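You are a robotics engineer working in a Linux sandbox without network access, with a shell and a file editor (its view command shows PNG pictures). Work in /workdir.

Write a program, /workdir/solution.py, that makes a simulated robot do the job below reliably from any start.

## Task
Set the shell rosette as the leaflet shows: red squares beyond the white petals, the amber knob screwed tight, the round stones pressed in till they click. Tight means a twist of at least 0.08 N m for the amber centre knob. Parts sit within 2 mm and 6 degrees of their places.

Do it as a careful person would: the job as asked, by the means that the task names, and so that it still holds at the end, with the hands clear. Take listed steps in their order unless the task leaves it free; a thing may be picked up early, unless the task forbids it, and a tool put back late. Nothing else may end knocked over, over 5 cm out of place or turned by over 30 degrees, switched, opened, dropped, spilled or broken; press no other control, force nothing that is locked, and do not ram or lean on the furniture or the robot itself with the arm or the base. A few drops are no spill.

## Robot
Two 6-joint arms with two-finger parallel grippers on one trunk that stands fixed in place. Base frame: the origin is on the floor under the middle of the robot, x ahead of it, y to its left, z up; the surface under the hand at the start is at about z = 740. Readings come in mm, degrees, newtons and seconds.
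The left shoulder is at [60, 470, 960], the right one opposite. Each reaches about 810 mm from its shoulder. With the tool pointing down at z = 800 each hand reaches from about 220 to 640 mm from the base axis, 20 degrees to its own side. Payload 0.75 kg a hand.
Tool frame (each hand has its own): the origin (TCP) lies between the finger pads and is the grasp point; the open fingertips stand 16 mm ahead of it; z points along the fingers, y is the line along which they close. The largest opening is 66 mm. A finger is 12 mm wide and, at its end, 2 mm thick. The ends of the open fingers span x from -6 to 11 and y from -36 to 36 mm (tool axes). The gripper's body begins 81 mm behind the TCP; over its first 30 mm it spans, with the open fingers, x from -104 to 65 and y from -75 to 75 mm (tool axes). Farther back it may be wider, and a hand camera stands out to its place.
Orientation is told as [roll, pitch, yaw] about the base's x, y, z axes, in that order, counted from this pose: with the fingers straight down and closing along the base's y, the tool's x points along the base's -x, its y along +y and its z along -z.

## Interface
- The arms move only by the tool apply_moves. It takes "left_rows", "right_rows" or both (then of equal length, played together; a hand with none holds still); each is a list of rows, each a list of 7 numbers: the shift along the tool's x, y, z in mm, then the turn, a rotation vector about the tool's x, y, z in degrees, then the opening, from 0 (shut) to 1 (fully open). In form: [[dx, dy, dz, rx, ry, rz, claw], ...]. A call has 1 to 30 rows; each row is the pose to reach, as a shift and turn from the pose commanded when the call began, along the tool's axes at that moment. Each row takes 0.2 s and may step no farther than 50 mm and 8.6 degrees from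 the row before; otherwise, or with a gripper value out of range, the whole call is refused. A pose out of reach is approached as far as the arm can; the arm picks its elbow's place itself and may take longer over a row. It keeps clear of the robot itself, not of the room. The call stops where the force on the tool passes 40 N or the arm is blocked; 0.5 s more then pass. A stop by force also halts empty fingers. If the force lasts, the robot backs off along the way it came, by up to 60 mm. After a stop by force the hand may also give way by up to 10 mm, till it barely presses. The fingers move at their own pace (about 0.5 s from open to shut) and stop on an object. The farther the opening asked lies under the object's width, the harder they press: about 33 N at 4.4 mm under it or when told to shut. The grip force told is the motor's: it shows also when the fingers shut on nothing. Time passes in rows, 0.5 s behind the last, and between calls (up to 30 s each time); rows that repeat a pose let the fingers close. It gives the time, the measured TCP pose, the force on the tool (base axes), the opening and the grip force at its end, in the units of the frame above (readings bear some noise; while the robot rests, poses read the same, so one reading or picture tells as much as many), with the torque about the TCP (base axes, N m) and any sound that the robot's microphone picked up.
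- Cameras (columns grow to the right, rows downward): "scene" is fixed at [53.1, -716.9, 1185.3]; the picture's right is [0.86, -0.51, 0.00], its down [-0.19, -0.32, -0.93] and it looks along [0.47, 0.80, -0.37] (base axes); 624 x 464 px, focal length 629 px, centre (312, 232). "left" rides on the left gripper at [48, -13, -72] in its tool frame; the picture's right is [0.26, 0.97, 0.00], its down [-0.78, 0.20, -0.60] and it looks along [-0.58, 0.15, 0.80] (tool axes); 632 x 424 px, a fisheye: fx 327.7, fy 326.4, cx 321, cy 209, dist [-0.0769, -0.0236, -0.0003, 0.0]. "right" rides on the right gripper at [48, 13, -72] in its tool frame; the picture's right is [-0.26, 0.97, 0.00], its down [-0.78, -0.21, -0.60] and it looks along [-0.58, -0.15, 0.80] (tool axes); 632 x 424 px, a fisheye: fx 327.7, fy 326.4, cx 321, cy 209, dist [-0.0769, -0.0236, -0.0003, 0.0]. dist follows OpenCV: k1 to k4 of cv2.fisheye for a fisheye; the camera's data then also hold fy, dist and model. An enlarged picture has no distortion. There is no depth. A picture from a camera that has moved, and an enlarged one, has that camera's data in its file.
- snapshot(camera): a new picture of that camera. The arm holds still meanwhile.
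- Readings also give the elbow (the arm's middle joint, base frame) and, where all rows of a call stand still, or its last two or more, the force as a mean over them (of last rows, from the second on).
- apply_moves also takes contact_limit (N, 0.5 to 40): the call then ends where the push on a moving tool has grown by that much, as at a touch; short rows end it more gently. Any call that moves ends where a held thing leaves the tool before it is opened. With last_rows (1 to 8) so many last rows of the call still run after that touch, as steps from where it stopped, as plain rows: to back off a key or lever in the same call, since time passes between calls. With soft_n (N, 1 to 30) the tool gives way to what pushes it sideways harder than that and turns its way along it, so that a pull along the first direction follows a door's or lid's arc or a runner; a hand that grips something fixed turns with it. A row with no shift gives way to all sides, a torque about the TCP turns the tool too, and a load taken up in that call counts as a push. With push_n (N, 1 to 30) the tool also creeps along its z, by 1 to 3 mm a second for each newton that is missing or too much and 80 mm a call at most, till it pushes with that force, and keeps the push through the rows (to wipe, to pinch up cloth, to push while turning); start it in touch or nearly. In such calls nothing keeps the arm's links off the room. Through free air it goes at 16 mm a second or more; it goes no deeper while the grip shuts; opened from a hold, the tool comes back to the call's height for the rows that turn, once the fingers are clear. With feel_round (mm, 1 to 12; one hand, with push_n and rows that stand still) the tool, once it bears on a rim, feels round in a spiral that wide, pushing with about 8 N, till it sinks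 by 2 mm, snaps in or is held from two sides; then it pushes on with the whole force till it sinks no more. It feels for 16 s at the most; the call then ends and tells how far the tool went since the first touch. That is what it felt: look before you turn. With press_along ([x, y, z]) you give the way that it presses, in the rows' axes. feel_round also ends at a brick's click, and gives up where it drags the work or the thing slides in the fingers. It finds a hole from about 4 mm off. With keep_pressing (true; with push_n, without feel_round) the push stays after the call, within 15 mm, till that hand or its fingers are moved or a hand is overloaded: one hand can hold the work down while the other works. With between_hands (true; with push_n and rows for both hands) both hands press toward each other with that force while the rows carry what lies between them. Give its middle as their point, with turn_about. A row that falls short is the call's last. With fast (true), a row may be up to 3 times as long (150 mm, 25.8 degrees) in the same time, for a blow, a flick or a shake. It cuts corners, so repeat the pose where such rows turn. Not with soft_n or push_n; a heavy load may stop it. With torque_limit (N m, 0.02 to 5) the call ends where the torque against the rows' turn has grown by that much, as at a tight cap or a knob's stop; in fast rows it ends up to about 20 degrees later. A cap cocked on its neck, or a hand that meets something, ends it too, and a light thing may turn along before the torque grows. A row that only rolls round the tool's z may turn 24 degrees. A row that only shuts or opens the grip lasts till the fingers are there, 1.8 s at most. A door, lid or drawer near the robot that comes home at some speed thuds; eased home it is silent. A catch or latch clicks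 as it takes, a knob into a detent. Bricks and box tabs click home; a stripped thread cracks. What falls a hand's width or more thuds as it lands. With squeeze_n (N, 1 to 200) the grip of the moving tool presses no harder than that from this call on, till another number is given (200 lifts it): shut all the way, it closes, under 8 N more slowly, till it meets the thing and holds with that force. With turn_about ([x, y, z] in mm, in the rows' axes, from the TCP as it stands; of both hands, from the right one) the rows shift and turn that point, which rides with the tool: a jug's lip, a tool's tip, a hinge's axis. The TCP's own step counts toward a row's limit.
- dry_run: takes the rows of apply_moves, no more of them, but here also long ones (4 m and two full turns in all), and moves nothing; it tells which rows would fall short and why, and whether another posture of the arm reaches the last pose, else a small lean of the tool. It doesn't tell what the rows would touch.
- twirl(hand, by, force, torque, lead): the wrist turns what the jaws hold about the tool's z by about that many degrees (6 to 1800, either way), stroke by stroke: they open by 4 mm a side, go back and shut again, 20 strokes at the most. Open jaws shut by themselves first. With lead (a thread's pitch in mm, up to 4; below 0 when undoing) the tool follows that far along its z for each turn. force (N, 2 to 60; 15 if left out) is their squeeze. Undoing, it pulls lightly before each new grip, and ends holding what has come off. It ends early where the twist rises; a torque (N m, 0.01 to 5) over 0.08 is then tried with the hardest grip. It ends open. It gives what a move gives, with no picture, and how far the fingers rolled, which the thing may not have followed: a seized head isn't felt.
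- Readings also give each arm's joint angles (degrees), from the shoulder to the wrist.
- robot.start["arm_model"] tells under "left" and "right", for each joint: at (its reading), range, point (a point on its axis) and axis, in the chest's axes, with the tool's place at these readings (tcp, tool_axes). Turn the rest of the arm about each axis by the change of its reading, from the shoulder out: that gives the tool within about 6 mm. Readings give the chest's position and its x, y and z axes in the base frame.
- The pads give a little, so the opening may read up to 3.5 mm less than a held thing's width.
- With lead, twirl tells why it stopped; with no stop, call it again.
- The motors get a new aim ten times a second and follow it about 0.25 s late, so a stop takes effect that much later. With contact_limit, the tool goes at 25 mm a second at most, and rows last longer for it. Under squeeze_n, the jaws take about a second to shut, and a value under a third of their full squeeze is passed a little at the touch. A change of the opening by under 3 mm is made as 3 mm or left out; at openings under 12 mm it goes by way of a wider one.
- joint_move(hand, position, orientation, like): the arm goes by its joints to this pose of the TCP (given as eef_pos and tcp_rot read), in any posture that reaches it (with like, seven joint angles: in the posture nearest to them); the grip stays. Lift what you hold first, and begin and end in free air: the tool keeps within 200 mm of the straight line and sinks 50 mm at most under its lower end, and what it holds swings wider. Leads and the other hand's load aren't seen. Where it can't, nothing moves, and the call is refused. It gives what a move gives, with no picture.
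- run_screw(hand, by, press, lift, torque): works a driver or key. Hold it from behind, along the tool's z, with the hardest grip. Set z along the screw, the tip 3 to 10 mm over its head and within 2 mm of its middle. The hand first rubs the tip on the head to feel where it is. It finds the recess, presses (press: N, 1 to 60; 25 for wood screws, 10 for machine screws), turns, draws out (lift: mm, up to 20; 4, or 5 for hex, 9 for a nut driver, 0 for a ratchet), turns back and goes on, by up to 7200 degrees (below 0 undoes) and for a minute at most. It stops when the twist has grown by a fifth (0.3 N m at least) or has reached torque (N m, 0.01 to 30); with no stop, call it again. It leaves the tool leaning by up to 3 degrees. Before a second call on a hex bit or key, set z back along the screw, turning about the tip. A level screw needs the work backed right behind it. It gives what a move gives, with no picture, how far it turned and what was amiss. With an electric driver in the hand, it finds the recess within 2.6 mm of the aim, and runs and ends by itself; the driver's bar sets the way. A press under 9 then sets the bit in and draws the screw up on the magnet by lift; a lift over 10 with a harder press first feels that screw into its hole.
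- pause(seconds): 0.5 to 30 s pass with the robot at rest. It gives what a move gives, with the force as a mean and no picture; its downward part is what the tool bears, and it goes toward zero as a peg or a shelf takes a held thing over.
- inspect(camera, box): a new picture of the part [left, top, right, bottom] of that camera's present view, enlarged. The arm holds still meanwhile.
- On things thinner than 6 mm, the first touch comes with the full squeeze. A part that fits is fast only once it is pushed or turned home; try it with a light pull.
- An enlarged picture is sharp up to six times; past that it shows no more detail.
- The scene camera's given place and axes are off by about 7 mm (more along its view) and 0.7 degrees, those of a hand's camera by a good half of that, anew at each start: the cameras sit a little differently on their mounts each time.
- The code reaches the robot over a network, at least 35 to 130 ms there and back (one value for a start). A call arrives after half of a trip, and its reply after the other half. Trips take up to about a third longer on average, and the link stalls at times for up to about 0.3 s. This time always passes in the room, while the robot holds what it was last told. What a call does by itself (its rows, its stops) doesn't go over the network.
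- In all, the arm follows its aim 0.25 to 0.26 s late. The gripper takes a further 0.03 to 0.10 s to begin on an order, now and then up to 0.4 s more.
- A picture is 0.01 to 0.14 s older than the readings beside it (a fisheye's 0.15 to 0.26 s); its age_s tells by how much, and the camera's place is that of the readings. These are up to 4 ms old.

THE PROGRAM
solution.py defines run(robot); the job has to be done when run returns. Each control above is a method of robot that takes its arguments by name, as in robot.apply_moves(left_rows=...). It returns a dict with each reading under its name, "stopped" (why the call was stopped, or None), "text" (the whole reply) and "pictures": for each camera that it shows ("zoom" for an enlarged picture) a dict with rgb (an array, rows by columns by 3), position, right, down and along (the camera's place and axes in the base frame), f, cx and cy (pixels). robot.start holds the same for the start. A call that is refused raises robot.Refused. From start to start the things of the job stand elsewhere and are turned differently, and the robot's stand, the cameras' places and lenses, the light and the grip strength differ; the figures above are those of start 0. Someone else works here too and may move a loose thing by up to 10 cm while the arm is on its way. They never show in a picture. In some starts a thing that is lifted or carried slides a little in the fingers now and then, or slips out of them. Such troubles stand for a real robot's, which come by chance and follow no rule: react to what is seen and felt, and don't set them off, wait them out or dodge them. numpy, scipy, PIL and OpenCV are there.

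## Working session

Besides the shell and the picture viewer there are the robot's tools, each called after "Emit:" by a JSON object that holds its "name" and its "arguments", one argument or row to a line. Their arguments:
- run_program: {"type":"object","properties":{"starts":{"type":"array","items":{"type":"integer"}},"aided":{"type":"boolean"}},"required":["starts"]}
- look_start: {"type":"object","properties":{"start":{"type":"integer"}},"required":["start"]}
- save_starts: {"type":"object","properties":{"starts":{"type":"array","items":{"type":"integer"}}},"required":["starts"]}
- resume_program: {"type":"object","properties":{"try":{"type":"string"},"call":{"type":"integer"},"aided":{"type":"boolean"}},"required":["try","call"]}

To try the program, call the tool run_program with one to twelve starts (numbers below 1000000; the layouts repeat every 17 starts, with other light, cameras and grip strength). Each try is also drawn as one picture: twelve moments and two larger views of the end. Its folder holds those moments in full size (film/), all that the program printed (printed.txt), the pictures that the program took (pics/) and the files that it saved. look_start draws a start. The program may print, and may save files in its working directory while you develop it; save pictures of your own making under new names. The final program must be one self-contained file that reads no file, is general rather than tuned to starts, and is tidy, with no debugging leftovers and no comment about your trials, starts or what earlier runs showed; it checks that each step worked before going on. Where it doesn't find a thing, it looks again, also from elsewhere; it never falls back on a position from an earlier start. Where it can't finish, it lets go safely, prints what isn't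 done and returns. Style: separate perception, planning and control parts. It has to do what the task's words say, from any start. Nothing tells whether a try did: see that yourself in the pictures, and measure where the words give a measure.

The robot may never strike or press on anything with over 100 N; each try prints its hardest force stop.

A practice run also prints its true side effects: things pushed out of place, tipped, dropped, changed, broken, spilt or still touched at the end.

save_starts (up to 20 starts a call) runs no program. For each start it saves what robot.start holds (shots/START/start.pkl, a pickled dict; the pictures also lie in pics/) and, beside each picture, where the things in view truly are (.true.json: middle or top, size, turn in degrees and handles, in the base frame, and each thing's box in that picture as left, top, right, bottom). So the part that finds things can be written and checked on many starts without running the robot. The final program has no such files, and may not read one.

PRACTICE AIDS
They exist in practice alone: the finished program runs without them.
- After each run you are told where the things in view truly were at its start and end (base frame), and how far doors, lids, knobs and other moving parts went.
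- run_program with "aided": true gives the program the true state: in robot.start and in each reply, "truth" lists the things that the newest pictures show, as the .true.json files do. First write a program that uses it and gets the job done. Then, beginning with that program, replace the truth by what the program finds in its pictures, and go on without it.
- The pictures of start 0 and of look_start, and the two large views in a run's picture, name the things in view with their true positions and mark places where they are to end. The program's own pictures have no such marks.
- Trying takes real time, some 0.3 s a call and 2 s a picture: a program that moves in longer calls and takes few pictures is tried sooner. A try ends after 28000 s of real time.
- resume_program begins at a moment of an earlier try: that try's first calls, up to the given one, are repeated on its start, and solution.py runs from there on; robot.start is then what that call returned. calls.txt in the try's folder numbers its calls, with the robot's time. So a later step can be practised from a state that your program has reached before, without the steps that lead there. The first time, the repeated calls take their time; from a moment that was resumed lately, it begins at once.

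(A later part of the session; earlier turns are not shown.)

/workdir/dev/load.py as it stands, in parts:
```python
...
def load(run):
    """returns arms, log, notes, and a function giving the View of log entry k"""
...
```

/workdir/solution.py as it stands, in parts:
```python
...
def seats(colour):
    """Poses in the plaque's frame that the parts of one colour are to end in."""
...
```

View /workdir/runs/049_start117/film.png

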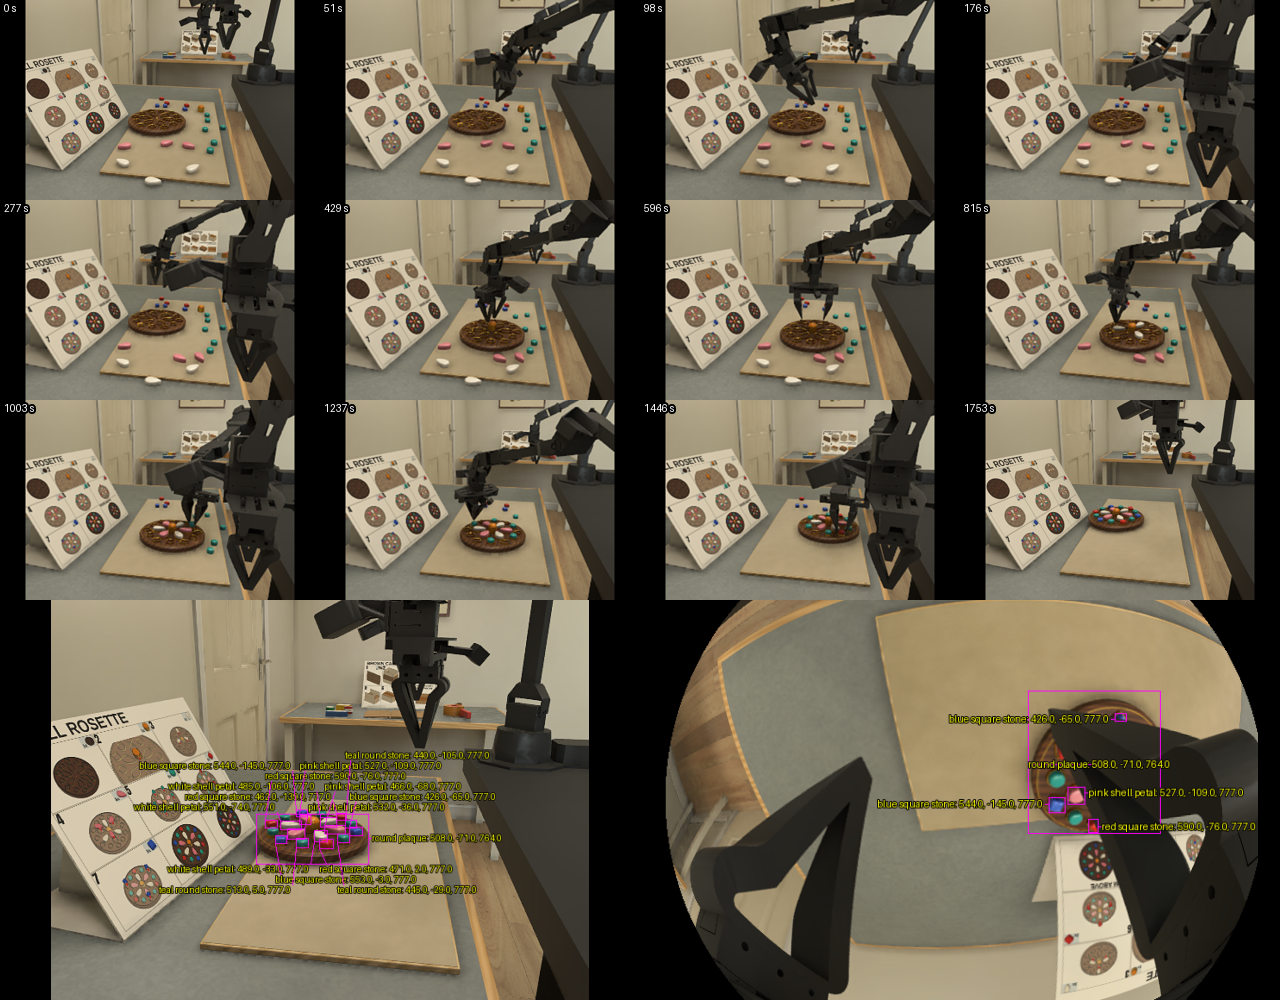

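Emit:
{"name": "run_program", "arguments": {
  "starts": [154,155,156,157,158,159,160,161,162,163,164,165]
}}

```text
start 154: the program ran to its end; ended at 1889 s after 982 calls; force stops 0; side effects: none; picture: runs/050_start154/film.png
truly, at the start (base frame, mm): round plaque middle [530.0, -23.0, 764.0], turned -90.0 degrees; white shell petal middle [515.0, 232.0, 757.0], turned 5.0 degrees; red square stone middle [505.0, -245.0, 757.0], turned 140.0 degrees; pink shell petal middle [455.0, 139.0, 757.0], turned -115.0 degrees; blue square stone middle [468.0, -226.0, 757.0], turned 100.0 degrees; white shell petal middle [440.0, 232.0, 757.0], turned 10.0 degrees; red square stone middle [435.0, -360.0, 747.0], turned 162.0 degrees; pink shell petal middle [621.0, 124.0, 757.0], turned -30.0 degrees; blue square stone middle [584.0, -181.0, 757.0], turned 90.0 degrees; white shell petal middle [594.0, 205.0, 757.0], turned -29.0 degrees; red square stone middle [614.0, -296.0, 757.0], turned 45.0 degrees; pink shell petal middle [515.0, 157.0, 757.0], turned 175.0 degrees; blue square stone middle [510.0, -203.0, 757.0], turned -91.0 degrees; teal round stone middle [393.0, 104.0, 757.0], turned 167.0 degrees; teal round stone middle [300.0, 66.0, 747.0], turned -107.0 degrees; teal round stone middle [314.0, 23.0, 750.0], turned 87.0 degrees
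truly, at the end (base frame, mm): round plaque middle [560.0, -77.0, 764.0], turned -93.0 degrees; white shell petal middle [537.0, -113.0, 777.0], turned -123.0 degrees; red square stone middle [515.0, -146.0, 777.0], turned 102.0 degrees; pink shell petal middle [583.0, -41.0, 777.0], turned 58.0 degrees; blue square stone middle [597.0, -150.0, 777.0], turned 162.0 degrees; white shell petal middle [540.0, -39.0, 777.0], turned 117.0 degrees; red square stone middle [523.0, -5.0, 777.0], turned 162.0 degrees; pink shell petal middle [579.0, -115.0, 777.0], turned -63.0 degrees; blue square stone middle [478.0, -74.0, 777.0], turned 132.0 degrees; white shell petal middle [603.0, -79.0, 777.0], turned -3.0 degrees; red square stone middle [641.0, -81.0, 777.0], turned 42.0 degrees; pink shell petal middle [517.0, -75.0, 777.0], turned 178.0 degrees; blue square stone middle [604.0, -8.0, 777.0], turned -167.0 degrees; teal round stone middle [563.0, -1.0, 777.0], turned 150.0 degrees; teal round stone middle [624.0, -118.0, 777.0], turned 35.0 degrees; teal round stone middle [627.0, -42.0, 777.0], turned -94.0 degrees
Setback: the plaque isn't where it was seen.
The rosette is set.

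start 155: the program ran to its end; ended at 1742 s after 912 calls; force stops 0; side effects: none; picture: runs/050_start155/film.png
truly, at the start (base frame, mm): round plaque middle [556.0, -1.0, 764.0], turned -96.0 degrees; white shell petal middle [514.0, 261.0, 757.0], turned 43.0 degrees; red square stone middle [530.0, -224.0, 757.0], turned -68.0 degrees; pink shell petal middle [443.0, 192.0, 757.0], turned 26.0 degrees; blue square stone middle [459.0, -204.0, 757.0], turned -87.0 degrees; white shell petal middle [410.0, 271.0, 757.0], turned 69.0 degrees; red square stone middle [406.0, -276.0, 757.0], turned 113.0 degrees; pink shell petal middle [610.0, 243.0, 757.0], turned 163.0 degrees; blue square stone middle [568.0, -179.0, 757.0], turned -44.0 degrees; white shell petal middle [609.0, 326.0, 757.0], turned 86.0 degrees; red square stone middle [587.0, -275.0, 757.0], turned 87.0 degrees; pink shell petal middle [515.0, 207.0, 757.0], turned 175.0 degrees; blue square stone middle [505.0, -183.0, 757.0], turned 34.0 degrees; teal round stone middle [386.0, 184.0, 757.0], turned -163.0 degrees; teal round stone middle [312.0, 152.0, 750.0], turned 97.0 degrees; teal round stone middle [387.0, 135.0, 757.0], turned 63.0 degrees
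truly, at the end (base frame, mm): round plaque middle [560.0, -1.0, 764.0], turned -91.0 degrees; white shell petal middle [538.0, -38.0, 777.0], turned -121.0 degrees; red square stone middle [517.0, -71.0, 777.0], turned -76.0 degrees; pink shell petal middle [582.0, 36.0, 777.0], turned 60.0 degrees; blue square stone middle [599.0, -73.0, 777.0], turned -16.0 degrees; white shell petal middle [539.0, 37.0, 777.0], turned 119.0 degrees; red square stone middle [520.0, 71.0, 777.0], turned 164.0 degrees; pink shell petal middle [580.0, -39.0, 777.0], turned -61.0 degrees; blue square stone middle [602.0, 69.0, 777.0], turned -76.0 degrees; white shell petal middle [602.0, -2.0, 777.0], turned -2.0 degrees; red square stone middle [642.0, -3.0, 777.0], turned 134.0 degrees; pink shell petal middle [517.0, 0.0, 777.0], turned 179.0 degrees; blue square stone middle [478.0, 0.0, 777.0], turned 44.0 degrees; teal round stone middle [561.0, 75.0, 777.0], turned -138.0 degrees; teal round stone middle [625.0, -40.0, 777.0], turned -54.0 degrees; teal round stone middle [626.0, 36.0, 777.0], turned 101.0 degrees
Setback: the white petal isn't where it was seen.
The rosette is set.

start 156: the program ran to its end; ended at 1803 s after 938 calls; force stops 0; side effects: none; picture: runs/050_start156/film.png
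truly, at the start (base frame, mm): round plaque middle [556.0, 55.0, 764.0], turned 180.0 degrees; white shell petal middle [477.0, 358.0, 757.0], turned 13.0 degrees; red square stone middle [484.0, -204.0, 757.0], turned -130.0 degrees; pink shell petal middle [417.0, 272.0, 757.0], turned 171.0 degrees; blue square stone middle [404.0, -96.0, 757.0], turned 124.0 degrees; white shell petal middle [439.0, 313.0, 757.0], turned 9.0 degrees; red square stone middle [419.0, -246.0, 757.0], turned -125.0 degrees; pink shell petal middle [591.0, 277.0, 757.0], turned 96.0 degrees; blue square stone middle [600.0, -99.0, 757.0], turned -160.0 degrees; white shell petal middle [564.0, 370.0, 756.0], turned 112.0 degrees; red square stone middle [531.0, -245.0, 757.0], turned -13.0 degrees; pink shell petal middle [524.0, 262.0, 757.0], turned 168.0 degrees; blue square stone middle [451.0, -113.0, 757.0], turned 178.0 degrees; teal round stone middle [355.0, 168.0, 757.0], turned 179.0 degrees; teal round stone middle [332.0, 116.0, 757.0], turned 166.0 degrees; teal round stone middle [388.0, 96.0, 757.0], turned 133.0 degrees
truly, at the end (base frame, mm): round plaque middle [551.0, 53.0, 764.0], turned -178.0 degrees; white shell petal middle [553.0, 10.0, 777.0], turned -88.0 degrees; red square stone middle [554.0, -29.0, 777.0], turned -133.0 degrees; pink shell petal middle [515.0, 30.0, 777.0], turned -148.0 degrees; blue square stone middle [548.0, 135.0, 777.0], turned 47.0 degrees; white shell petal middle [588.0, 76.0, 777.0], turned 32.0 degrees; red square stone middle [479.0, 91.0, 777.0], turned -163.0 degrees; pink shell petal middle [589.0, 33.0, 777.0], turned -28.0 degrees; blue square stone middle [624.0, 14.0, 777.0], turned -163.0 degrees; white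 shell petal middle [513.0, 73.0, 777.0], turned 152.0 degrees; red square stone middle [620.0, 97.0, 777.0], turned 77.0 degrees; pink shell petal middle [550.0, 96.0, 777.0], turned 92.0 degrees; blue square stone middle [483.0, 9.0, 777.0], turned 167.0 degrees; teal round stone middle [511.0, 117.0, 777.0], turned -161.0 degrees; teal round stone middle [587.0, 120.0, 777.0], turned -166.0 degrees; teal round stone middle [475.0, 50.0, 777.0], turned 76.0 degrees
Setback: the amber knob slipped from the fingers.
Setback: the arm was stopped on its way or lost its load.
The rosette is set.

start 157: the program ran to its end; ended at 1859 s after 934 calls; force stops 0; side effects: none; picture: runs/050_start157/film.png
truly, at the start (base frame, mm): round plaque middle [483.0, 20.0, 764.0], turned -17.0 degrees; white shell petal middle [468.0, 342.0, 757.0], turned 103.0 degrees; red square stone middle [421.0, -242.0, 757.0], turned -74.0 degrees; pink shell petal middle [403.0, 218.0, 757.0], turned -12.0 degrees; blue square stone middle [368.0, -164.0, 757.0], turned 39.0 degrees; white shell petal middle [406.0, 293.0, 757.0], turned 8.0 degrees; red square stone middle [348.0, -202.0, 757.0], turned 118.0 degrees; pink shell petal middle [575.0, 248.0, 757.0], turned 94.0 degrees; blue square stone middle [489.0, -159.0, 757.0], turned 177.0 degrees; white shell petal middle [555.0, 317.0, 757.0], turned -132.0 degrees; red square stone middle [559.0, -258.0, 757.0], turned -31.0 degrees; pink shell petal middle [471.0, 196.0, 757.0], turned 176.0 degrees; blue square stone middle [427.0, -153.0, 757.0], turned 55.0 degrees; teal round stone middle [330.0, 245.0, 757.0], turned -6.0 degrees; teal round stone middle [304.0, 170.0, 757.0], turned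 -119.0 degrees; teal round stone middle [315.0, 113.0, 757.0], turned -51.0 degrees
truly, at the end (base frame, mm): round plaque middle [482.0, 17.0, 764.0], turned -17.0 degrees; white shell petal middle [470.0, -24.0, 777.0], turned -107.0 degrees; red square stone middle [426.0, 77.0, 777.0], turned -2.0 degrees; pink shell petal middle [494.0, 58.0, 777.0], turned 73.0 degrees; blue square stone middle [537.0, -44.0, 777.0], turned 88.0 degrees; white shell petal middle [453.0, 49.0, 777.0], turned 133.0 degrees; red square stone middle [457.0, -61.0, 777.0], turned 118.0 degrees; pink shell petal middle [511.0, -14.0, 777.0], turned -48.0 degrees; blue square stone middle [506.0, 96.0, 777.0], turned -152.0 degrees; white shell petal middle [524.0, 26.0, 777.0], turned 13.0 degrees; red square stone middle [562.0, 35.0, 777.0], turned -32.0 degrees; pink shell petal middle [440.0, 8.0, 777.0], turned -168.0 degrees; blue square stone middle [403.0, -1.0, 777.0], turned 58.0 degrees; teal round stone middle [499.0, -57.0, 777.0], turned -171.0 degrees; teal round stone middle [426.0, -34.0, 777.0], turned -119.0 degrees; teal round stone middle [465.0, 91.0, 777.0], turned -26.0 degrees
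Setback: the arm was stopped on its way or lost its load.
The rosette is set.

start 158: the program ran to its end; ended at 1728 s after 899 calls; force stops 0; side effects: none; picture: runs/050_start158/film.png
truly, at the start (base frame, mm): round plaque middle [480.0, 127.0, 764.0], turned -90.0 degrees; white shell petal middle [455.0, 376.0, 757.0], turned 55.0 degrees; red square stone middle [519.0, -145.0, 757.0], turned 8.0 degrees; pink shell petal middle [359.0, 319.0, 757.0], turned -100.0 degrees; blue square stone middle [440.0, -74.0, 757.0], turned 56.0 degrees; white shell petal middle [360.0, 390.0, 757.0], turned 144.0 degrees; red square stone middle [399.0, -170.0, 757.0], turned -31.0 degrees; pink shell petal middle [552.0, 335.0, 757.0], turned -144.0 degrees; blue square stone middle [556.0, -65.0, 757.0], turned -150.0 degrees; white shell petal middle [613.0, 355.0, 747.0], turned 88.0 degrees; red square stone middle [555.0, -175.0, 757.0], turned 123.0 degrees; pink shell petal middle [465.0, 307.0, 757.0], turned 175.0 degrees; blue square stone middle [460.0, -26.0, 757.0], turned -28.0 degrees; teal round stone middle [265.0, 299.0, 747.0], turned 27.0 degrees; teal round stone middle [267.0, 217.0, 747.0], turned 124.0 degrees; teal round stone middle [269.0, 171.0, 752.0], turned 177.0 degrees
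truly, at the end (base frame, mm): round plaque middle [486.0, 135.0, 764.0], turned -93.0 degrees; white shell petal middle [463.0, 100.0, 777.0], turned -124.0 degrees; red square stone middle [441.0, 67.0, 777.0], turned 12.0 degrees; pink shell petal middle [509.0, 171.0, 777.0], turned 57.0 degrees; blue square stone middle [404.0, 140.0, 777.0], turned 42.0 degrees; white shell petal middle [467.0, 174.0, 777.0], turned 117.0 degrees; red square stone middle [568.0, 130.0, 777.0], turned -48.0 degrees; pink shell petal middle [505.0, 97.0, 777.0], turned -63.0 degrees; blue square stone middle [522.0, 62.0, 777.0], turned -108.0 degrees; white shell petal middle [529.0, 133.0, 777.0], turned -3.0 degrees; red square stone middle [449.0, 208.0, 777.0], turned 162.0 degrees; pink shell petal middle [443.0, 138.0, 777.0], turned 176.0 degrees; blue square stone middle [531.0, 203.0, 777.0], turned -78.0 degrees; teal round stone middle [482.0, 59.0, 777.0], turned 91.0 degrees; teal round stone middle [423.0, 177.0, 777.0], turned 67.0 degrees; teal round stone middle [418.0, 101.0, 777.0], turned -167.0 degrees
Setback: the arm was stopped on its way or lost its load.
Setback: the red square can't be set as it is held.
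The rosette is set.

start 159: the program ran to its end; ended at 1809 s after 909 calls; force stops 0; side effects: none; picture: runs/050_start159/film.png
truly, at the start (base frame, mm): round plaque middle [480.0, 127.0, 764.0], turned -90.0 degrees; white shell petal middle [465.0, 382.0, 757.0], turned 5.0 degrees; red square stone middle [494.0, -122.0, 757.0], turned -157.0 degrees; pink shell petal middle [390.0, 307.0, 757.0], turned -10.0 degrees; blue square stone middle [390.0, -53.0, 757.0], turned -105.0 degrees; white shell petal middle [386.0, 413.0, 757.0], turned 152.0 degrees; red square stone middle [439.0, -197.0, 747.0], turned -4.0 degrees; pink shell petal middle [576.0, 311.0, 757.0], turned -104.0 degrees; blue square stone middle [513.0, -75.0, 757.0], turned -36.0 degrees; white shell petal middle [586.0, 364.0, 757.0], turned -3.0 degrees; red square stone middle [521.0, -169.0, 757.0], turned -44.0 degrees; pink shell petal middle [465.0, 307.0, 757.0], turned 175.0 degrees; blue square stone middle [467.0, -74.0, 757.0], turned 53.0 degrees; teal round stone middle [336.0, 296.0, 757.0], turned 73.0 degrees; teal round stone middle [282.0, 256.0, 757.0], turned -113.0 degrees; teal round stone middle [263.0, 166.0, 750.0], turned -90.0 degrees
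truly, at the end (base frame, mm): round plaque middle [485.0, 131.0, 764.0], turned -91.0 degrees; white shell petal middle [464.0, 95.0, 777.0], turned -121.0 degrees; red square stone middle [444.0, 61.0, 777.0], turned -166.0 degrees; pink shell petal middle [507.0, 168.0, 777.0], turned 59.0 degrees; blue square stone middle [526.0, 202.0, 777.0], turned 15.0 degrees; white shell petal middle [464.0, 169.0, 777.0], turned 119.0 degrees; red square stone middle [445.0, 203.0, 777.0], turned -15.0 degrees; pink shell petal middle [506.0, 94.0, 777.0], turned -60.0 degrees; blue square stone middle [525.0, 60.0, 777.0], turned -16.0 degrees; white shell petal middle [528.0, 131.0, 777.0], turned 0.0 degrees; red square stone middle [567.0, 130.0, 777.0], turned -46.0 degrees; pink shell petal middle [442.0, 132.0, 777.0], turned 179.0 degrees; blue square stone middle [403.0, 132.0, 777.0], turned 134.0 degrees; teal round stone middle [420.0, 170.0, 777.0], turned 56.0 degrees; teal round stone middle [419.0, 94.0, 777.0], turned -116.0 degrees; teal round stone middle [551.0, 93.0, 777.0], turned 43.0 degrees
The rosette is set.

start 160: the program ran to its end; ended at 1708 s after 875 calls; force stops 0; side effects: none; picture: runs/050_start160/film.png
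truly, at the start (base frame, mm): round plaque middle [537.0, 50.0, 764.0], turned -87.0 degrees; white shell petal middle [488.0, 292.0, 757.0], turned 67.0 degrees; red square stone middle [488.0, -203.0, 757.0], turned -33.0 degrees; pink shell petal middle [421.0, 183.0, 757.0], turned -121.0 degrees; blue square stone middle [426.0, -157.0, 757.0], turned -58.0 degrees; white shell petal middle [429.0, 325.0, 757.0], turned 175.0 degrees; red square stone middle [453.0, -264.0, 757.0], turned 74.0 degrees; pink shell petal middle [633.0, 211.0, 757.0], turned -69.0 degrees; blue square stone middle [618.0, -172.0, 757.0], turned -59.0 degrees; white shell petal middle [618.0, 347.0, 757.0], turned -122.0 degrees; red square stone middle [617.0, -253.0, 757.0], turned 80.0 degrees; pink shell petal middle [512.0, 190.0, 757.0], turned 163.0 degrees; blue square stone middle [564.0, -171.0, 757.0], turned 20.0 degrees; teal round stone middle [369.0, 140.0, 757.0], turned -135.0 degrees; teal round stone middle [320.0, 112.0, 747.0], turned 93.0 degrees; teal round stone middle [374.0, 96.0, 757.0], turned -87.0 degrees
truly, at the end (base frame, mm): round plaque middle [538.0, 48.0, 764.0], turned -94.0 degrees; white shell petal middle [519.0, 86.0, 777.0], turned 117.0 degrees; red square stone middle [493.0, -19.0, 777.0], turned -79.0 degrees; pink shell petal middle [562.0, 84.0, 777.0], turned 57.0 degrees; blue square stone middle [584.0, 116.0, 777.0], turned 101.0 degrees; white shell petal middle [514.0, 13.0, 777.0], turned -123.0 degrees; red square stone middle [502.0, 122.0, 777.0], turned 161.0 degrees; pink shell petal middle [557.0, 10.0, 777.0], turned -63.0 degrees; blue square stone middle [574.0, -26.0, 777.0], turned -19.0 degrees; white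 shell petal middle [581.0, 45.0, 777.0], turned -4.0 degrees; red square stone middle [620.0, 42.0, 777.0], turned 131.0 degrees; pink shell petal middle [495.0, 51.0, 777.0], turned 176.0 degrees; blue square stone middle [457.0, 53.0, 777.0], turned 41.0 degrees; teal round stone middle [475.0, 91.0, 777.0], turned -158.0 degrees; teal round stone middle [602.0, 6.0, 777.0], turned -129.0 degrees; teal round stone middle [544.0, 124.0, 777.0], turned -126.0 degrees
Setback: the teal round stone seems to lie upside down.
The rosette is set.

start 161: the program ran to its end; ended at 1679 s after 864 calls; force stops 0; side effects: none; picture: runs/050_start161/film.png
truly, at the start (base frame, mm): round plaque middle [526.0, 67.0, 764.0], turned -85.0 degrees; white shell petal middle [482.0, 367.0, 757.0], turned -73.0 degrees; red square stone middle [567.0, -198.0, 757.0], turned 70.0 degrees; pink shell petal middle [420.0, 238.0, 757.0], turned -5.0 degrees; blue square stone middle [419.0, -157.0, 757.0], turned 109.0 degrees; white shell petal middle [363.0, 296.0, 757.0], turned -172.0 degrees; red square stone middle [478.0, -170.0, 757.0], turned 7.0 degrees; pink shell petal middle [641.0, 249.0, 751.0], turned 97.0 degrees; blue square stone middle [610.0, -86.0, 757.0], turned 149.0 degrees; white shell petal middle [543.0, 409.0, 747.0], turned 0.0 degrees; red square stone middle [610.0, -201.0, 757.0], turned 133.0 degrees; pink shell petal middle [491.0, 267.0, 757.0], turned 6.0 degrees; blue square stone middle [523.0, -114.0, 757.0], turned -86.0 degrees; teal round stone middle [331.0, 240.0, 757.0], turned 78.0 degrees; teal round stone middle [322.0, 192.0, 757.0], turned -2.0 degrees; teal round stone middle [362.0, 108.0,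 757.0], turned -85.0 degrees
truly, at the end (base frame, mm): round plaque middle [527.0, 66.0, 764.0], turned -87.0 degrees; white shell petal middle [504.0, 101.0, 777.0], turned 123.0 degrees; red square stone middle [482.0, 134.0, 777.0], turned 78.0 degrees; pink shell petal middle [485.0, 63.0, 777.0], turned -177.0 degrees; blue square stone middle [571.0, -4.0, 777.0], turned 78.0 degrees; white shell petal middle [508.0, 28.0, 777.0], turned -117.0 degrees; red square stone middle [489.0, -7.0, 777.0], turned 18.0 degrees; pink shell petal middle [550.0, 30.0, 777.0], turned -58.0 degrees; blue square stone middle [565.0, 138.0, 777.0], turned 108.0 degrees; white shell petal middle [570.0, 67.0, 777.0], turned 3.0 degrees; red square stone middle [609.0, 69.0, 777.0], turned 138.0 degrees; pink shell petal middle [547.0, 104.0, 777.0], turned 63.0 degrees; blue square stone middle [445.0, 61.0, 777.0], turned -132.0 degrees; teal round stone middle [531.0, -10.0, 777.0], turned 152.0 degrees; teal round stone middle [463.0, 24.0, 777.0], turned -9.0 degrees; teal round stone middle [524.0, 142.0, 777.0], turned -114.0 degrees
Setback: the white petal doesn't lie as it was seen.
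Setback: the white petal isn't where it was seen.
The rosette is set.

start 162: the program ran to its end; ended at 1793 s after 909 calls; force stops 0; side effects: none; picture: runs/050_start162/film.png
truly, at the start (base frame, mm): round plaque middle [487.0, 22.0, 764.0], turned -89.0 degrees; white shell petal middle [414.0, 357.0, 747.0], turned 15.0 degrees; red square stone middle [507.0, -184.0, 757.0], turned 124.0 degrees; pink shell petal middle [395.0, 201.0, 757.0], turned -9.0 degrees; blue square stone middle [365.0, -114.0, 757.0], turned 50.0 degrees; white shell petal middle [357.0, 260.0, 757.0], turned 31.0 degrees; red square stone middle [387.0, -167.0, 757.0], turned 172.0 degrees; pink shell petal middle [545.0, 202.0, 757.0], turned -1.0 degrees; blue square stone middle [567.0, -123.0, 757.0], turned 35.0 degrees; white shell petal middle [578.0, 269.0, 757.0], turned 124.0 degrees; red square stone middle [572.0, -259.0, 757.0], turned 164.0 degrees; pink shell petal middle [468.0, 183.0, 757.0], turned 142.0 degrees; blue square stone middle [504.0, -137.0, 757.0], turned 127.0 degrees; teal round stone middle [287.0, 172.0, 757.0], turned 143.0 degrees; teal round stone middle [320.0, 98.0, 757.0], turned 83.0 degrees; teal round stone middle [277.0, 35.0, 752.0], turned 31.0 degrees
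truly, at the end (base frame, mm): round plaque middle [484.0, 21.0, 764.0], turned -96.0 degrees; white shell petal middle [526.0, 17.0, 777.0], turned -6.0 degrees; red square stone middle [451.0, 96.0, 777.0], turned 159.0 degrees; pink shell petal middle [442.0, 26.0, 777.0], turned 175.0 degrees; blue square stone middle [532.0, 88.0, 777.0], turned -171.0 degrees; white shell petal middle [467.0, 60.0, 777.0], turned 114.0 degrees; red square stone middle [435.0, -45.0, 777.0], turned 99.0 degrees; pink shell petal middle [509.0, 56.0, 777.0], turned 54.0 degrees; blue square stone middle [517.0, -54.0, 777.0], turned 69.0 degrees; white shell petal middle [459.0, -13.0, 777.0], turned -127.0 degrees; red square stone middle [565.0, 12.0, 777.0], turned -141.0 degrees; pink shell petal middle [501.0, -18.0, 777.0], turned -67.0 degrees; blue square stone middle [403.0, 30.0, 777.0], turned 129.0 degrees; teal round stone middle [415.0, -10.0, 777.0], turned 124.0 degrees; teal round stone middle [492.0, 97.0, 777.0], turned 56.0 degrees; teal round stone middle [546.0, -24.0, 777.0], turned 5.0 degrees
Setback: the teal round stone can't be set as it is held.
The rosette is set.

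start 163: the program ran to its end; ended at 1712 s after 894 calls; force stops 0; side effects: none; picture: runs/050_start163/film.png
truly, at the start (base frame, mm): round plaque middle [480.0, 77.0, 764.0], turned -90.0 degrees; white shell petal middle [455.0, 327.0, 757.0], turned -37.0 degrees; red square stone middle [476.0, -230.0, 757.0], turned -25.0 degrees; pink shell petal middle [394.0, 236.0, 757.0], turned -80.0 degrees; blue square stone middle [358.0, -97.0, 757.0], turned -94.0 degrees; white shell petal middle [389.0, 371.0, 757.0], turned 155.0 degrees; red square stone middle [414.0, -192.0, 757.0], turned -58.0 degrees; pink shell petal middle [558.0, 293.0, 757.0], turned -171.0 degrees; blue square stone middle [572.0, -62.0, 757.0], turned 45.0 degrees; white shell petal middle [531.0, 369.0, 757.0], turned -70.0 degrees; red square stone middle [583.0, -159.0, 757.0], turned 142.0 degrees; pink shell petal middle [465.0, 257.0, 757.0], turned 175.0 degrees; blue square stone middle [438.0, -61.0, 757.0], turned -66.0 degrees; teal round stone middle [326.0, 280.0, 757.0], turned 99.0 degrees; teal round stone middle [267.0, 192.0, 747.0], turned -17.0 degrees; teal round stone middle [286.0, 123.0, 757.0], turned 176.0 degrees
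truly, at the end (base frame, mm): round plaque middle [477.0, 73.0, 764.0], turned -96.0 degrees; white shell petal middle [452.0, 38.0, 777.0], turned -125.0 degrees; red square stone middle [443.0, 147.0, 777.0], turned -21.0 degrees; pink shell petal middle [502.0, 107.0, 777.0], turned 54.0 degrees; blue square stone middle [524.0, 139.0, 777.0], turned -171.0 degrees; white shell petal middle [519.0, 68.0, 777.0], turned -6.0 degrees; red square stone middle [429.0, 6.0, 777.0], turned -81.0 degrees; pink shell petal middle [495.0, 34.0, 777.0], turned -65.0 degrees; blue square stone middle [510.0, -2.0, 777.0], turned 69.0 degrees; white shell petal middle [459.0, 112.0, 777.0], turned 115.0 degrees; red square stone middle [558.0, 64.0, 777.0], turned 129.0 degrees; pink shell petal middle [434.0, 77.0, 777.0], turned 174.0 degrees; blue square stone middle [395.0, 81.0, 777.0], turned -50.0 degrees; teal round stone middle [408.0, 41.0, 777.0], turned 81.0 degrees; teal round stone middle [469.0, -3.0, 777.0], turned 114.0 degrees; teal round stone middle [484.0, 148.0, 777.0], turned -159.0 degrees
Setback: the red square doesn't lie as it was seen.
Setback: the red square isn't where it was seen.
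The rosette is set.

start 164: the program ran to its end; ended at 1631 s after 842 calls; force stops 0; side effects: none; picture: runs/050_start164/film.png
truly, at the start (base frame, mm): round plaque middle [491.0, 80.0, 764.0], turned -6.0 degrees; white shell petal middle [424.0, 439.0, 755.0], turned 77.0 degrees; red square stone middle [438.0, -168.0, 757.0], turned 95.0 degrees; pink shell petal middle [381.0, 276.0, 757.0], turned -138.0 degrees; blue square stone middle [382.0, -58.0, 757.0], turned -106.0 degrees; white shell petal middle [382.0, 350.0, 757.0], turned 24.0 degrees; red square stone middle [367.0, -172.0, 757.0], turned 109.0 degrees; pink shell petal middle [513.0, 298.0, 757.0], turned -74.0 degrees; blue square stone middle [522.0, -61.0, 757.0], turned -78.0 degrees; white shell petal middle [483.0, 410.0, 757.0], turned 4.0 degrees; red square stone middle [556.0, -133.0, 757.0], turned -30.0 degrees; pink shell petal middle [461.0, 272.0, 757.0], turned -76.0 degrees; blue square stone middle [411.0, -103.0, 757.0], turned 58.0 degrees; teal round stone middle [321.0, 294.0, 757.0], turned -91.0 degrees; teal round stone middle [284.0, 240.0, 757.0], turned 73.0 degrees; teal round stone middle [318.0, 180.0, 757.0], turned -91.0 degrees
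truly, at the end (base frame, mm): round plaque middle [492.0, 85.0, 764.0], turned -11.0 degrees; white shell petal middle [532.0, 99.0, 777.0], turned 19.0 degrees; red square stone middle [430.0, 138.0, 777.0], turned -176.0 degrees; pink shell petal middle [500.0, 127.0, 777.0], turned 79.0 degrees; blue square stone middle [507.0, 165.0, 777.0], turned 34.0 degrees; white shell petal middle [459.0, 113.0, 777.0], turned 140.0 degrees; red square stone middle [476.0, 4.0, 777.0], turned 124.0 degrees; pink shell petal middle [524.0, 56.0, 777.0], turned -42.0 degrees; blue square stone middle [553.0, 30.0, 777.0], turned -86.0 degrees; white shell petal middle [483.0, 42.0, 777.0], turned -102.0 degrees; red square stone middle [569.0, 111.0, 777.0], turned -26.0 degrees; pink shell petal middle [452.0, 71.0, 777.0], turned -161.0 degrees; blue square stone middle [414.0, 57.0, 777.0], turned 64.0 degrees; teal round stone middle [442.0, 27.0, 777.0], turned -105.0 degrees; teal round stone middle [517.0, 13.0, 777.0], turned -79.0 degrees; teal round stone middle [417.0, 99.0, 777.0], turned -105.0 degrees
The rosette is set.

start 165: the program ran to its end; ended at 1994 s after 1050 calls; force stops 0; side effects: none; picture: runs/050_start165/film.png
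truly, at the start (base frame, mm): round plaque middle [580.0, -23.0, 764.0], turned -90.0 degrees; white shell petal middle [510.0, 286.0, 757.0], turned -62.0 degrees; red square stone middle [529.0, -249.0, 757.0], turned 49.0 degrees; pink shell petal middle [475.0, 159.0, 757.0], turned -135.0 degrees; blue square stone middle [490.0, -203.0, 757.0], turned -105.0 degrees; white shell petal middle [476.0, 225.0, 757.0], turned -20.0 degrees; red square stone middle [490.0, -268.0, 757.0], turned -98.0 degrees; pink shell petal middle [624.0, 170.0, 757.0], turned 82.0 degrees; blue square stone middle [660.0, -191.0, 757.0], turned 52.0 degrees; white shell petal middle [632.0, 284.0, 757.0], turned 64.0 degrees; red square stone middle [678.0, -275.0, 757.0], turned 155.0 degrees; pink shell petal middle [556.0, 209.0, 757.0], turned -50.0 degrees; blue square stone middle [587.0, -218.0, 757.0], turned -79.0 degrees; teal round stone middle [367.0, 189.0, 747.0], turned 174.0 degrees; teal round stone middle [390.0, 106.0, 757.0], turned 0.0 degrees; teal round stone middle [412.0, 52.0, 757.0], turned -64.0 degrees
truly, at the end (base frame, mm): round plaque middle [538.0, 35.0, 764.0], turned -93.0 degrees; white shell petal middle [519.0, 73.0, 777.0], turned 117.0 degrees; red square stone middle [494.0, -34.0, 777.0], turned 12.0 degrees; pink shell petal middle [558.0, -4.0, 777.0], turned -63.0 degrees; blue square stone middle [575.0, -39.0, 777.0], turned -108.0 degrees; white shell petal middle [515.0, -1.0, 777.0], turned -124.0 degrees; red square stone middle [501.0, 108.0, 777.0], turned -18.0 degrees; pink shell petal middle [495.0, 37.0, 777.0], turned 178.0 degrees; blue square stone middle [583.0, 103.0, 777.0], turned 12.0 degrees; white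 shell petal middle [581.0, 32.0, 777.0], turned -3.0 degrees; red square stone middle [620.0, 30.0, 777.0], turned -138.0 degrees; pink shell petal middle [562.0, 70.0, 777.0], turned 57.0 degrees; blue square stone middle [456.0, 39.0, 777.0], turned -48.0 degrees; teal round stone middle [475.0, 76.0, 777.0], turned 120.0 degrees; teal round stone middle [542.0, 111.0, 777.0], turned 20.0 degrees; teal round stone middle [606.0, 69.0, 777.0], turned -79.0 degrees
Setback: the plaque isn't where it was seen.
The rosette is set.
```

```bash
cd /workdir && cat > tmp/measure.py <<'E'
import numpy as np
# per try: plaque x y yaw; then (white, red, pink, blue) x3 and 3 teal, each x y yaw
D={
154:"560 -77 -93;537 -113 -123;515 -146 102;583 -41 58;597 -150 162;540 -39 117;523 -5 162;579 -115 -63;478 -74 132;603 -79 -3;641 -81 42;517 -75 178;604 -8 -167;563 -1 0;624 -118 0;627 -42 0",
155:"560 -1 -91;538 -38 -121;517 -71 -76;582 36 60;599 -73 -16;539 37 119;520 71 164;580 -39 -61;602 69 -76;602 -2 -2;642 -3 134;517 0 179;478 0 44;561 75 0;625 -40 0;626 36 0",
156:"551 53 -178;553 10 -88;554 -29 -133;515 30 -148;548 135 47;588 76 32;479 91 -163;589 33 -28;624 14 -163;513 73 152;620 97 77;550 96 92;483 9 167;511 117 0;587 120 0;475 50 0",
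157:"482 17 -17;470 -24 -107;426 77 -2;494 58 73;537 -44 88;453 49 133;457 -61 118;511 -14 -48;506 96 -152;524 26 13;562 35 -32;440 8 -168;403 -1 58;499 -57 0;426 -34 0;465 91 0",
158:"486 135 -93;463 100 -124;441 67 12;509 171 57;404 140 42;467 174 117;568 130 -48;505 97 -63;522 62 -108;529 133 -3;449 208 162;443 138 176;531 203 -78;482 59 0;423 177 0;418 101 0",
159:"485 131 -91;464 95 -121;444 61 -166;507 168 59;526 202 15;464 169 119;445 203 -15;506 94 -60;525 60 -16;528 131 0;567 130 -46;442 132 179;403 132 134;420 170 0;419 94 0;551 93 0",
160:"538 48 -94;519 86 117;493 -19 -79;562 84 57;584 116 101;514 13 -123;502 122 161;557 10 -63;574 -26 -19;581 45 -4;620 42 131;495 51 176;457 53 41;475 91 0;602 6 0;544 124 0",
161:"527 66 -87;504 101 123;482 134 78;485 63 -177;571 -4 78;508 28 -117;489 -7 18;550 30 -58;565 138 108;570 67 3;609 69 138;547 104 63;445 61 -132;531 -10 0;463 24 0;524 142 0",
162:"484 21 -96;526 17 -6;451 96 159;442 26 175;532 88 -171;467 60 114;435 -45 99;509 56 54;517 -54 69;459 -13 -127;565 12 -141;501 -18 -67;403 30 129;415 -10 0;492 97 0;546 -24 0",
163:"477 73 -96;452 38 -125;443 147 -21;502 107 54;524 139 -171;519 68 -6;429 6 -81;495 34 -65;510 -2 69;459 112 115;558 64 129;434 77 174;395 81 -50;408 41 0;469 -3 0;484 148 0",
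164:"492 85 -11;532 99 19;430 138 -176;500 127 79;507 165 34;459 113 140;476 4 124;524 56 -42;553 30 -86;483 42 -102;569 111 -26;452 71 -161;414 57 64;442 27 0;517 13 0;417 99 0",
165:"538 35 -93;519 73 117;494 -34 12;558 -4 -63;575 -39 -108;515 -1 -124;501 108 -18;495 37 178;583 103 12;581 32 -3;620 30 -138;562 70 57;456 39 -48;475 76 0;542 111 0;606 69 0"}
wrap=lambda a,p:(a+p/2)%p-p/2
kinds=['white','red','pink','blue']*3+['teal']*3
R=dict(white=42.7,pink=42.7,red=81.8,blue=81.8,teal=76); off=dict(white=(30,120),red=(30,120),pink=(90,120),blue=(90,120),teal=(0,60))
for k,s in D.items():
    A=np.array([r.split() for r in s.split(';')],float); c,yaw=A[0,:2],A[0,2]; res=[]
    for flip in (0,60):
        e=[];t=[];seats=set()
        for kind,(x,y,w) in zip(kinds,A[1:]):
            a=np.degrees(np.arctan2(y-c[1],x-c[0])); o,p=off[kind]; ideal=a-wrap(a-yaw-o-flip,p); seats.add((kind,round(ideal)%360))
            e.append(np.hypot(*(c+R[kind]*np.array([np.cos(np.radians(ideal)),np.sin(np.radians(ideal))])-(x,y))))
            t.append(0 if kind=='teal' else abs(wrap(w-ideal,360) if R[kind]<50 else wrap(w-ideal-45,90)))
        res.append((max(e),max(t),len(seats),flip))
    print(k,'worst %.1f mm, %.0f deg, %d different seats (white on the %d set)'%min(res))
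E
python3 tmp/measure.py
python3 - <<'E'
import glob,json,cv2,numpy as np
def whole(d):
    fs=sorted(glob.glob(d+'/pics/*_zoom.png'),key=lambda f:int(f.split('/')[-1].split('_')[0]))
    for f in fs[::-1]:
        j=json.load(open(f[:-4]+'.json'))
        if 632/j['f']*(j['position'][2]-775)/-j['along'][2]>200 and j['position'][2]>935: return f
ds=sorted(glob.glob('/workdir/runs/050_*'))+['/workdir/runs/048_start134','/workdir/runs/048_start146']
ims=[]
for d in ds:
    f=whole(d); im=cv2.imread(f); im=np.clip(im*(110/np.median(im[...,1]))**0.6,0,255).astype(np.uint8); im=cv2.resize(im,(460,460),interpolation=cv2.INTER_AREA)
    cv2.putText(im,d[-3:]+' '+f.split('/')[-1][:4],(5,20),0,0.6,(0,255,255),2); ims.append(im)
while len(ims)%4: ims.append(0*ims[0])
cv2.imwrite('/workdir/tmp/a.png',np.vstack([np.hstack(ims[i:i+4]) for i in range(0,len(ims),4)]))
ims=[]
for d in ds[:12]:
    fs=sorted(glob.glob(d+'/film/*'))
    a,b=[cv2.cvtColor(cv2.imread(f),cv2.COLOR_BGR2GRAY) for f in (fs[0],fs[-1])]
    im=cv2.resize(np.clip(np.dstack([a,a,b])[:,50:590]*1.4,0,255).astype(np.uint8),(405,300),interpolation=cv2.INTER_AREA)
    cv2.putText(im,d[-3:],(5,20),0,0.7,(0,255,255),2); ims.append(im)
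cv2.imwrite('/workdir/tmp/b.png',np.vstack([np.hstack(ims[i:i+4]) for i in range(0,12,4)]))
E
grep -n "lost its load" -B14 -A3 solution.py
```

```text
154 worst 1.3 mm, 1 deg, 15 different seats (white on the 60 set)
155 worst 1.0 mm, 1 deg, 15 different seats (white on the 60 set)
156 worst 1.5 mm, 0 deg, 15 different seats (white on the 60 set)
157 worst 1.4 mm, 1 deg, 15 different seats (white on the 0 set)
158 worst 1.1 mm, 1 deg, 15 different seats (white on the 60 set)
159 worst 1.4 mm, 1 deg, 15 different seats (white on the 60 set)
160 worst 1.1 mm, 1 deg, 15 different seats (white on the 60 set)
161 worst 1.5 mm, 1 deg, 15 different seats (white on the 60 set)
162 worst 0.9 mm, 1 deg, 15 different seats (white on the 60 set)
163 worst 1.2 mm, 1 deg, 15 different seats (white on the 60 set)
164 worst 1.5 mm, 1 deg, 15 different seats (white on the 0 set)
165 worst 1.1 mm, 1 deg, 15 different seats (white on the 60 set)
1881-    """Carries out single moves, and checks each of them."""
1882-
1883-    HOVER, STROKE, TIGHT = 24.0, 156.0, 0.19
1884-    DITHER = np.array([0, 0, 1, 1, 1, 1])[:, None] * about(2, 90.0 * np.arange(6))[..., 0]
1885-
1886-    def __init__(self, scout):
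1887-        self.scout, self.bench = scout, scout.bench
1888-
1889-    def hover(self, arm, tool):
1890-        """Goes to a place just above a tool pose."""
1891-        goal = shifted(tool, self.HOVER * EZ)
1892-        if arm.load is None:
1893-            arm.opening = FULL_GAP
1894-        if not self.scout.travel(arm, arm.joints_for(goal), 16) or norm(arm.miss(goal)) > 25:
1895:            raise Setback("the arm was stopped on its way" + " or lost its load" * (arm.load is not None))
1896-
1897-    def rise(self, arm):
1898-        return arm.glide(shifted(arm.pose(), self.HOVER * EZ))
```

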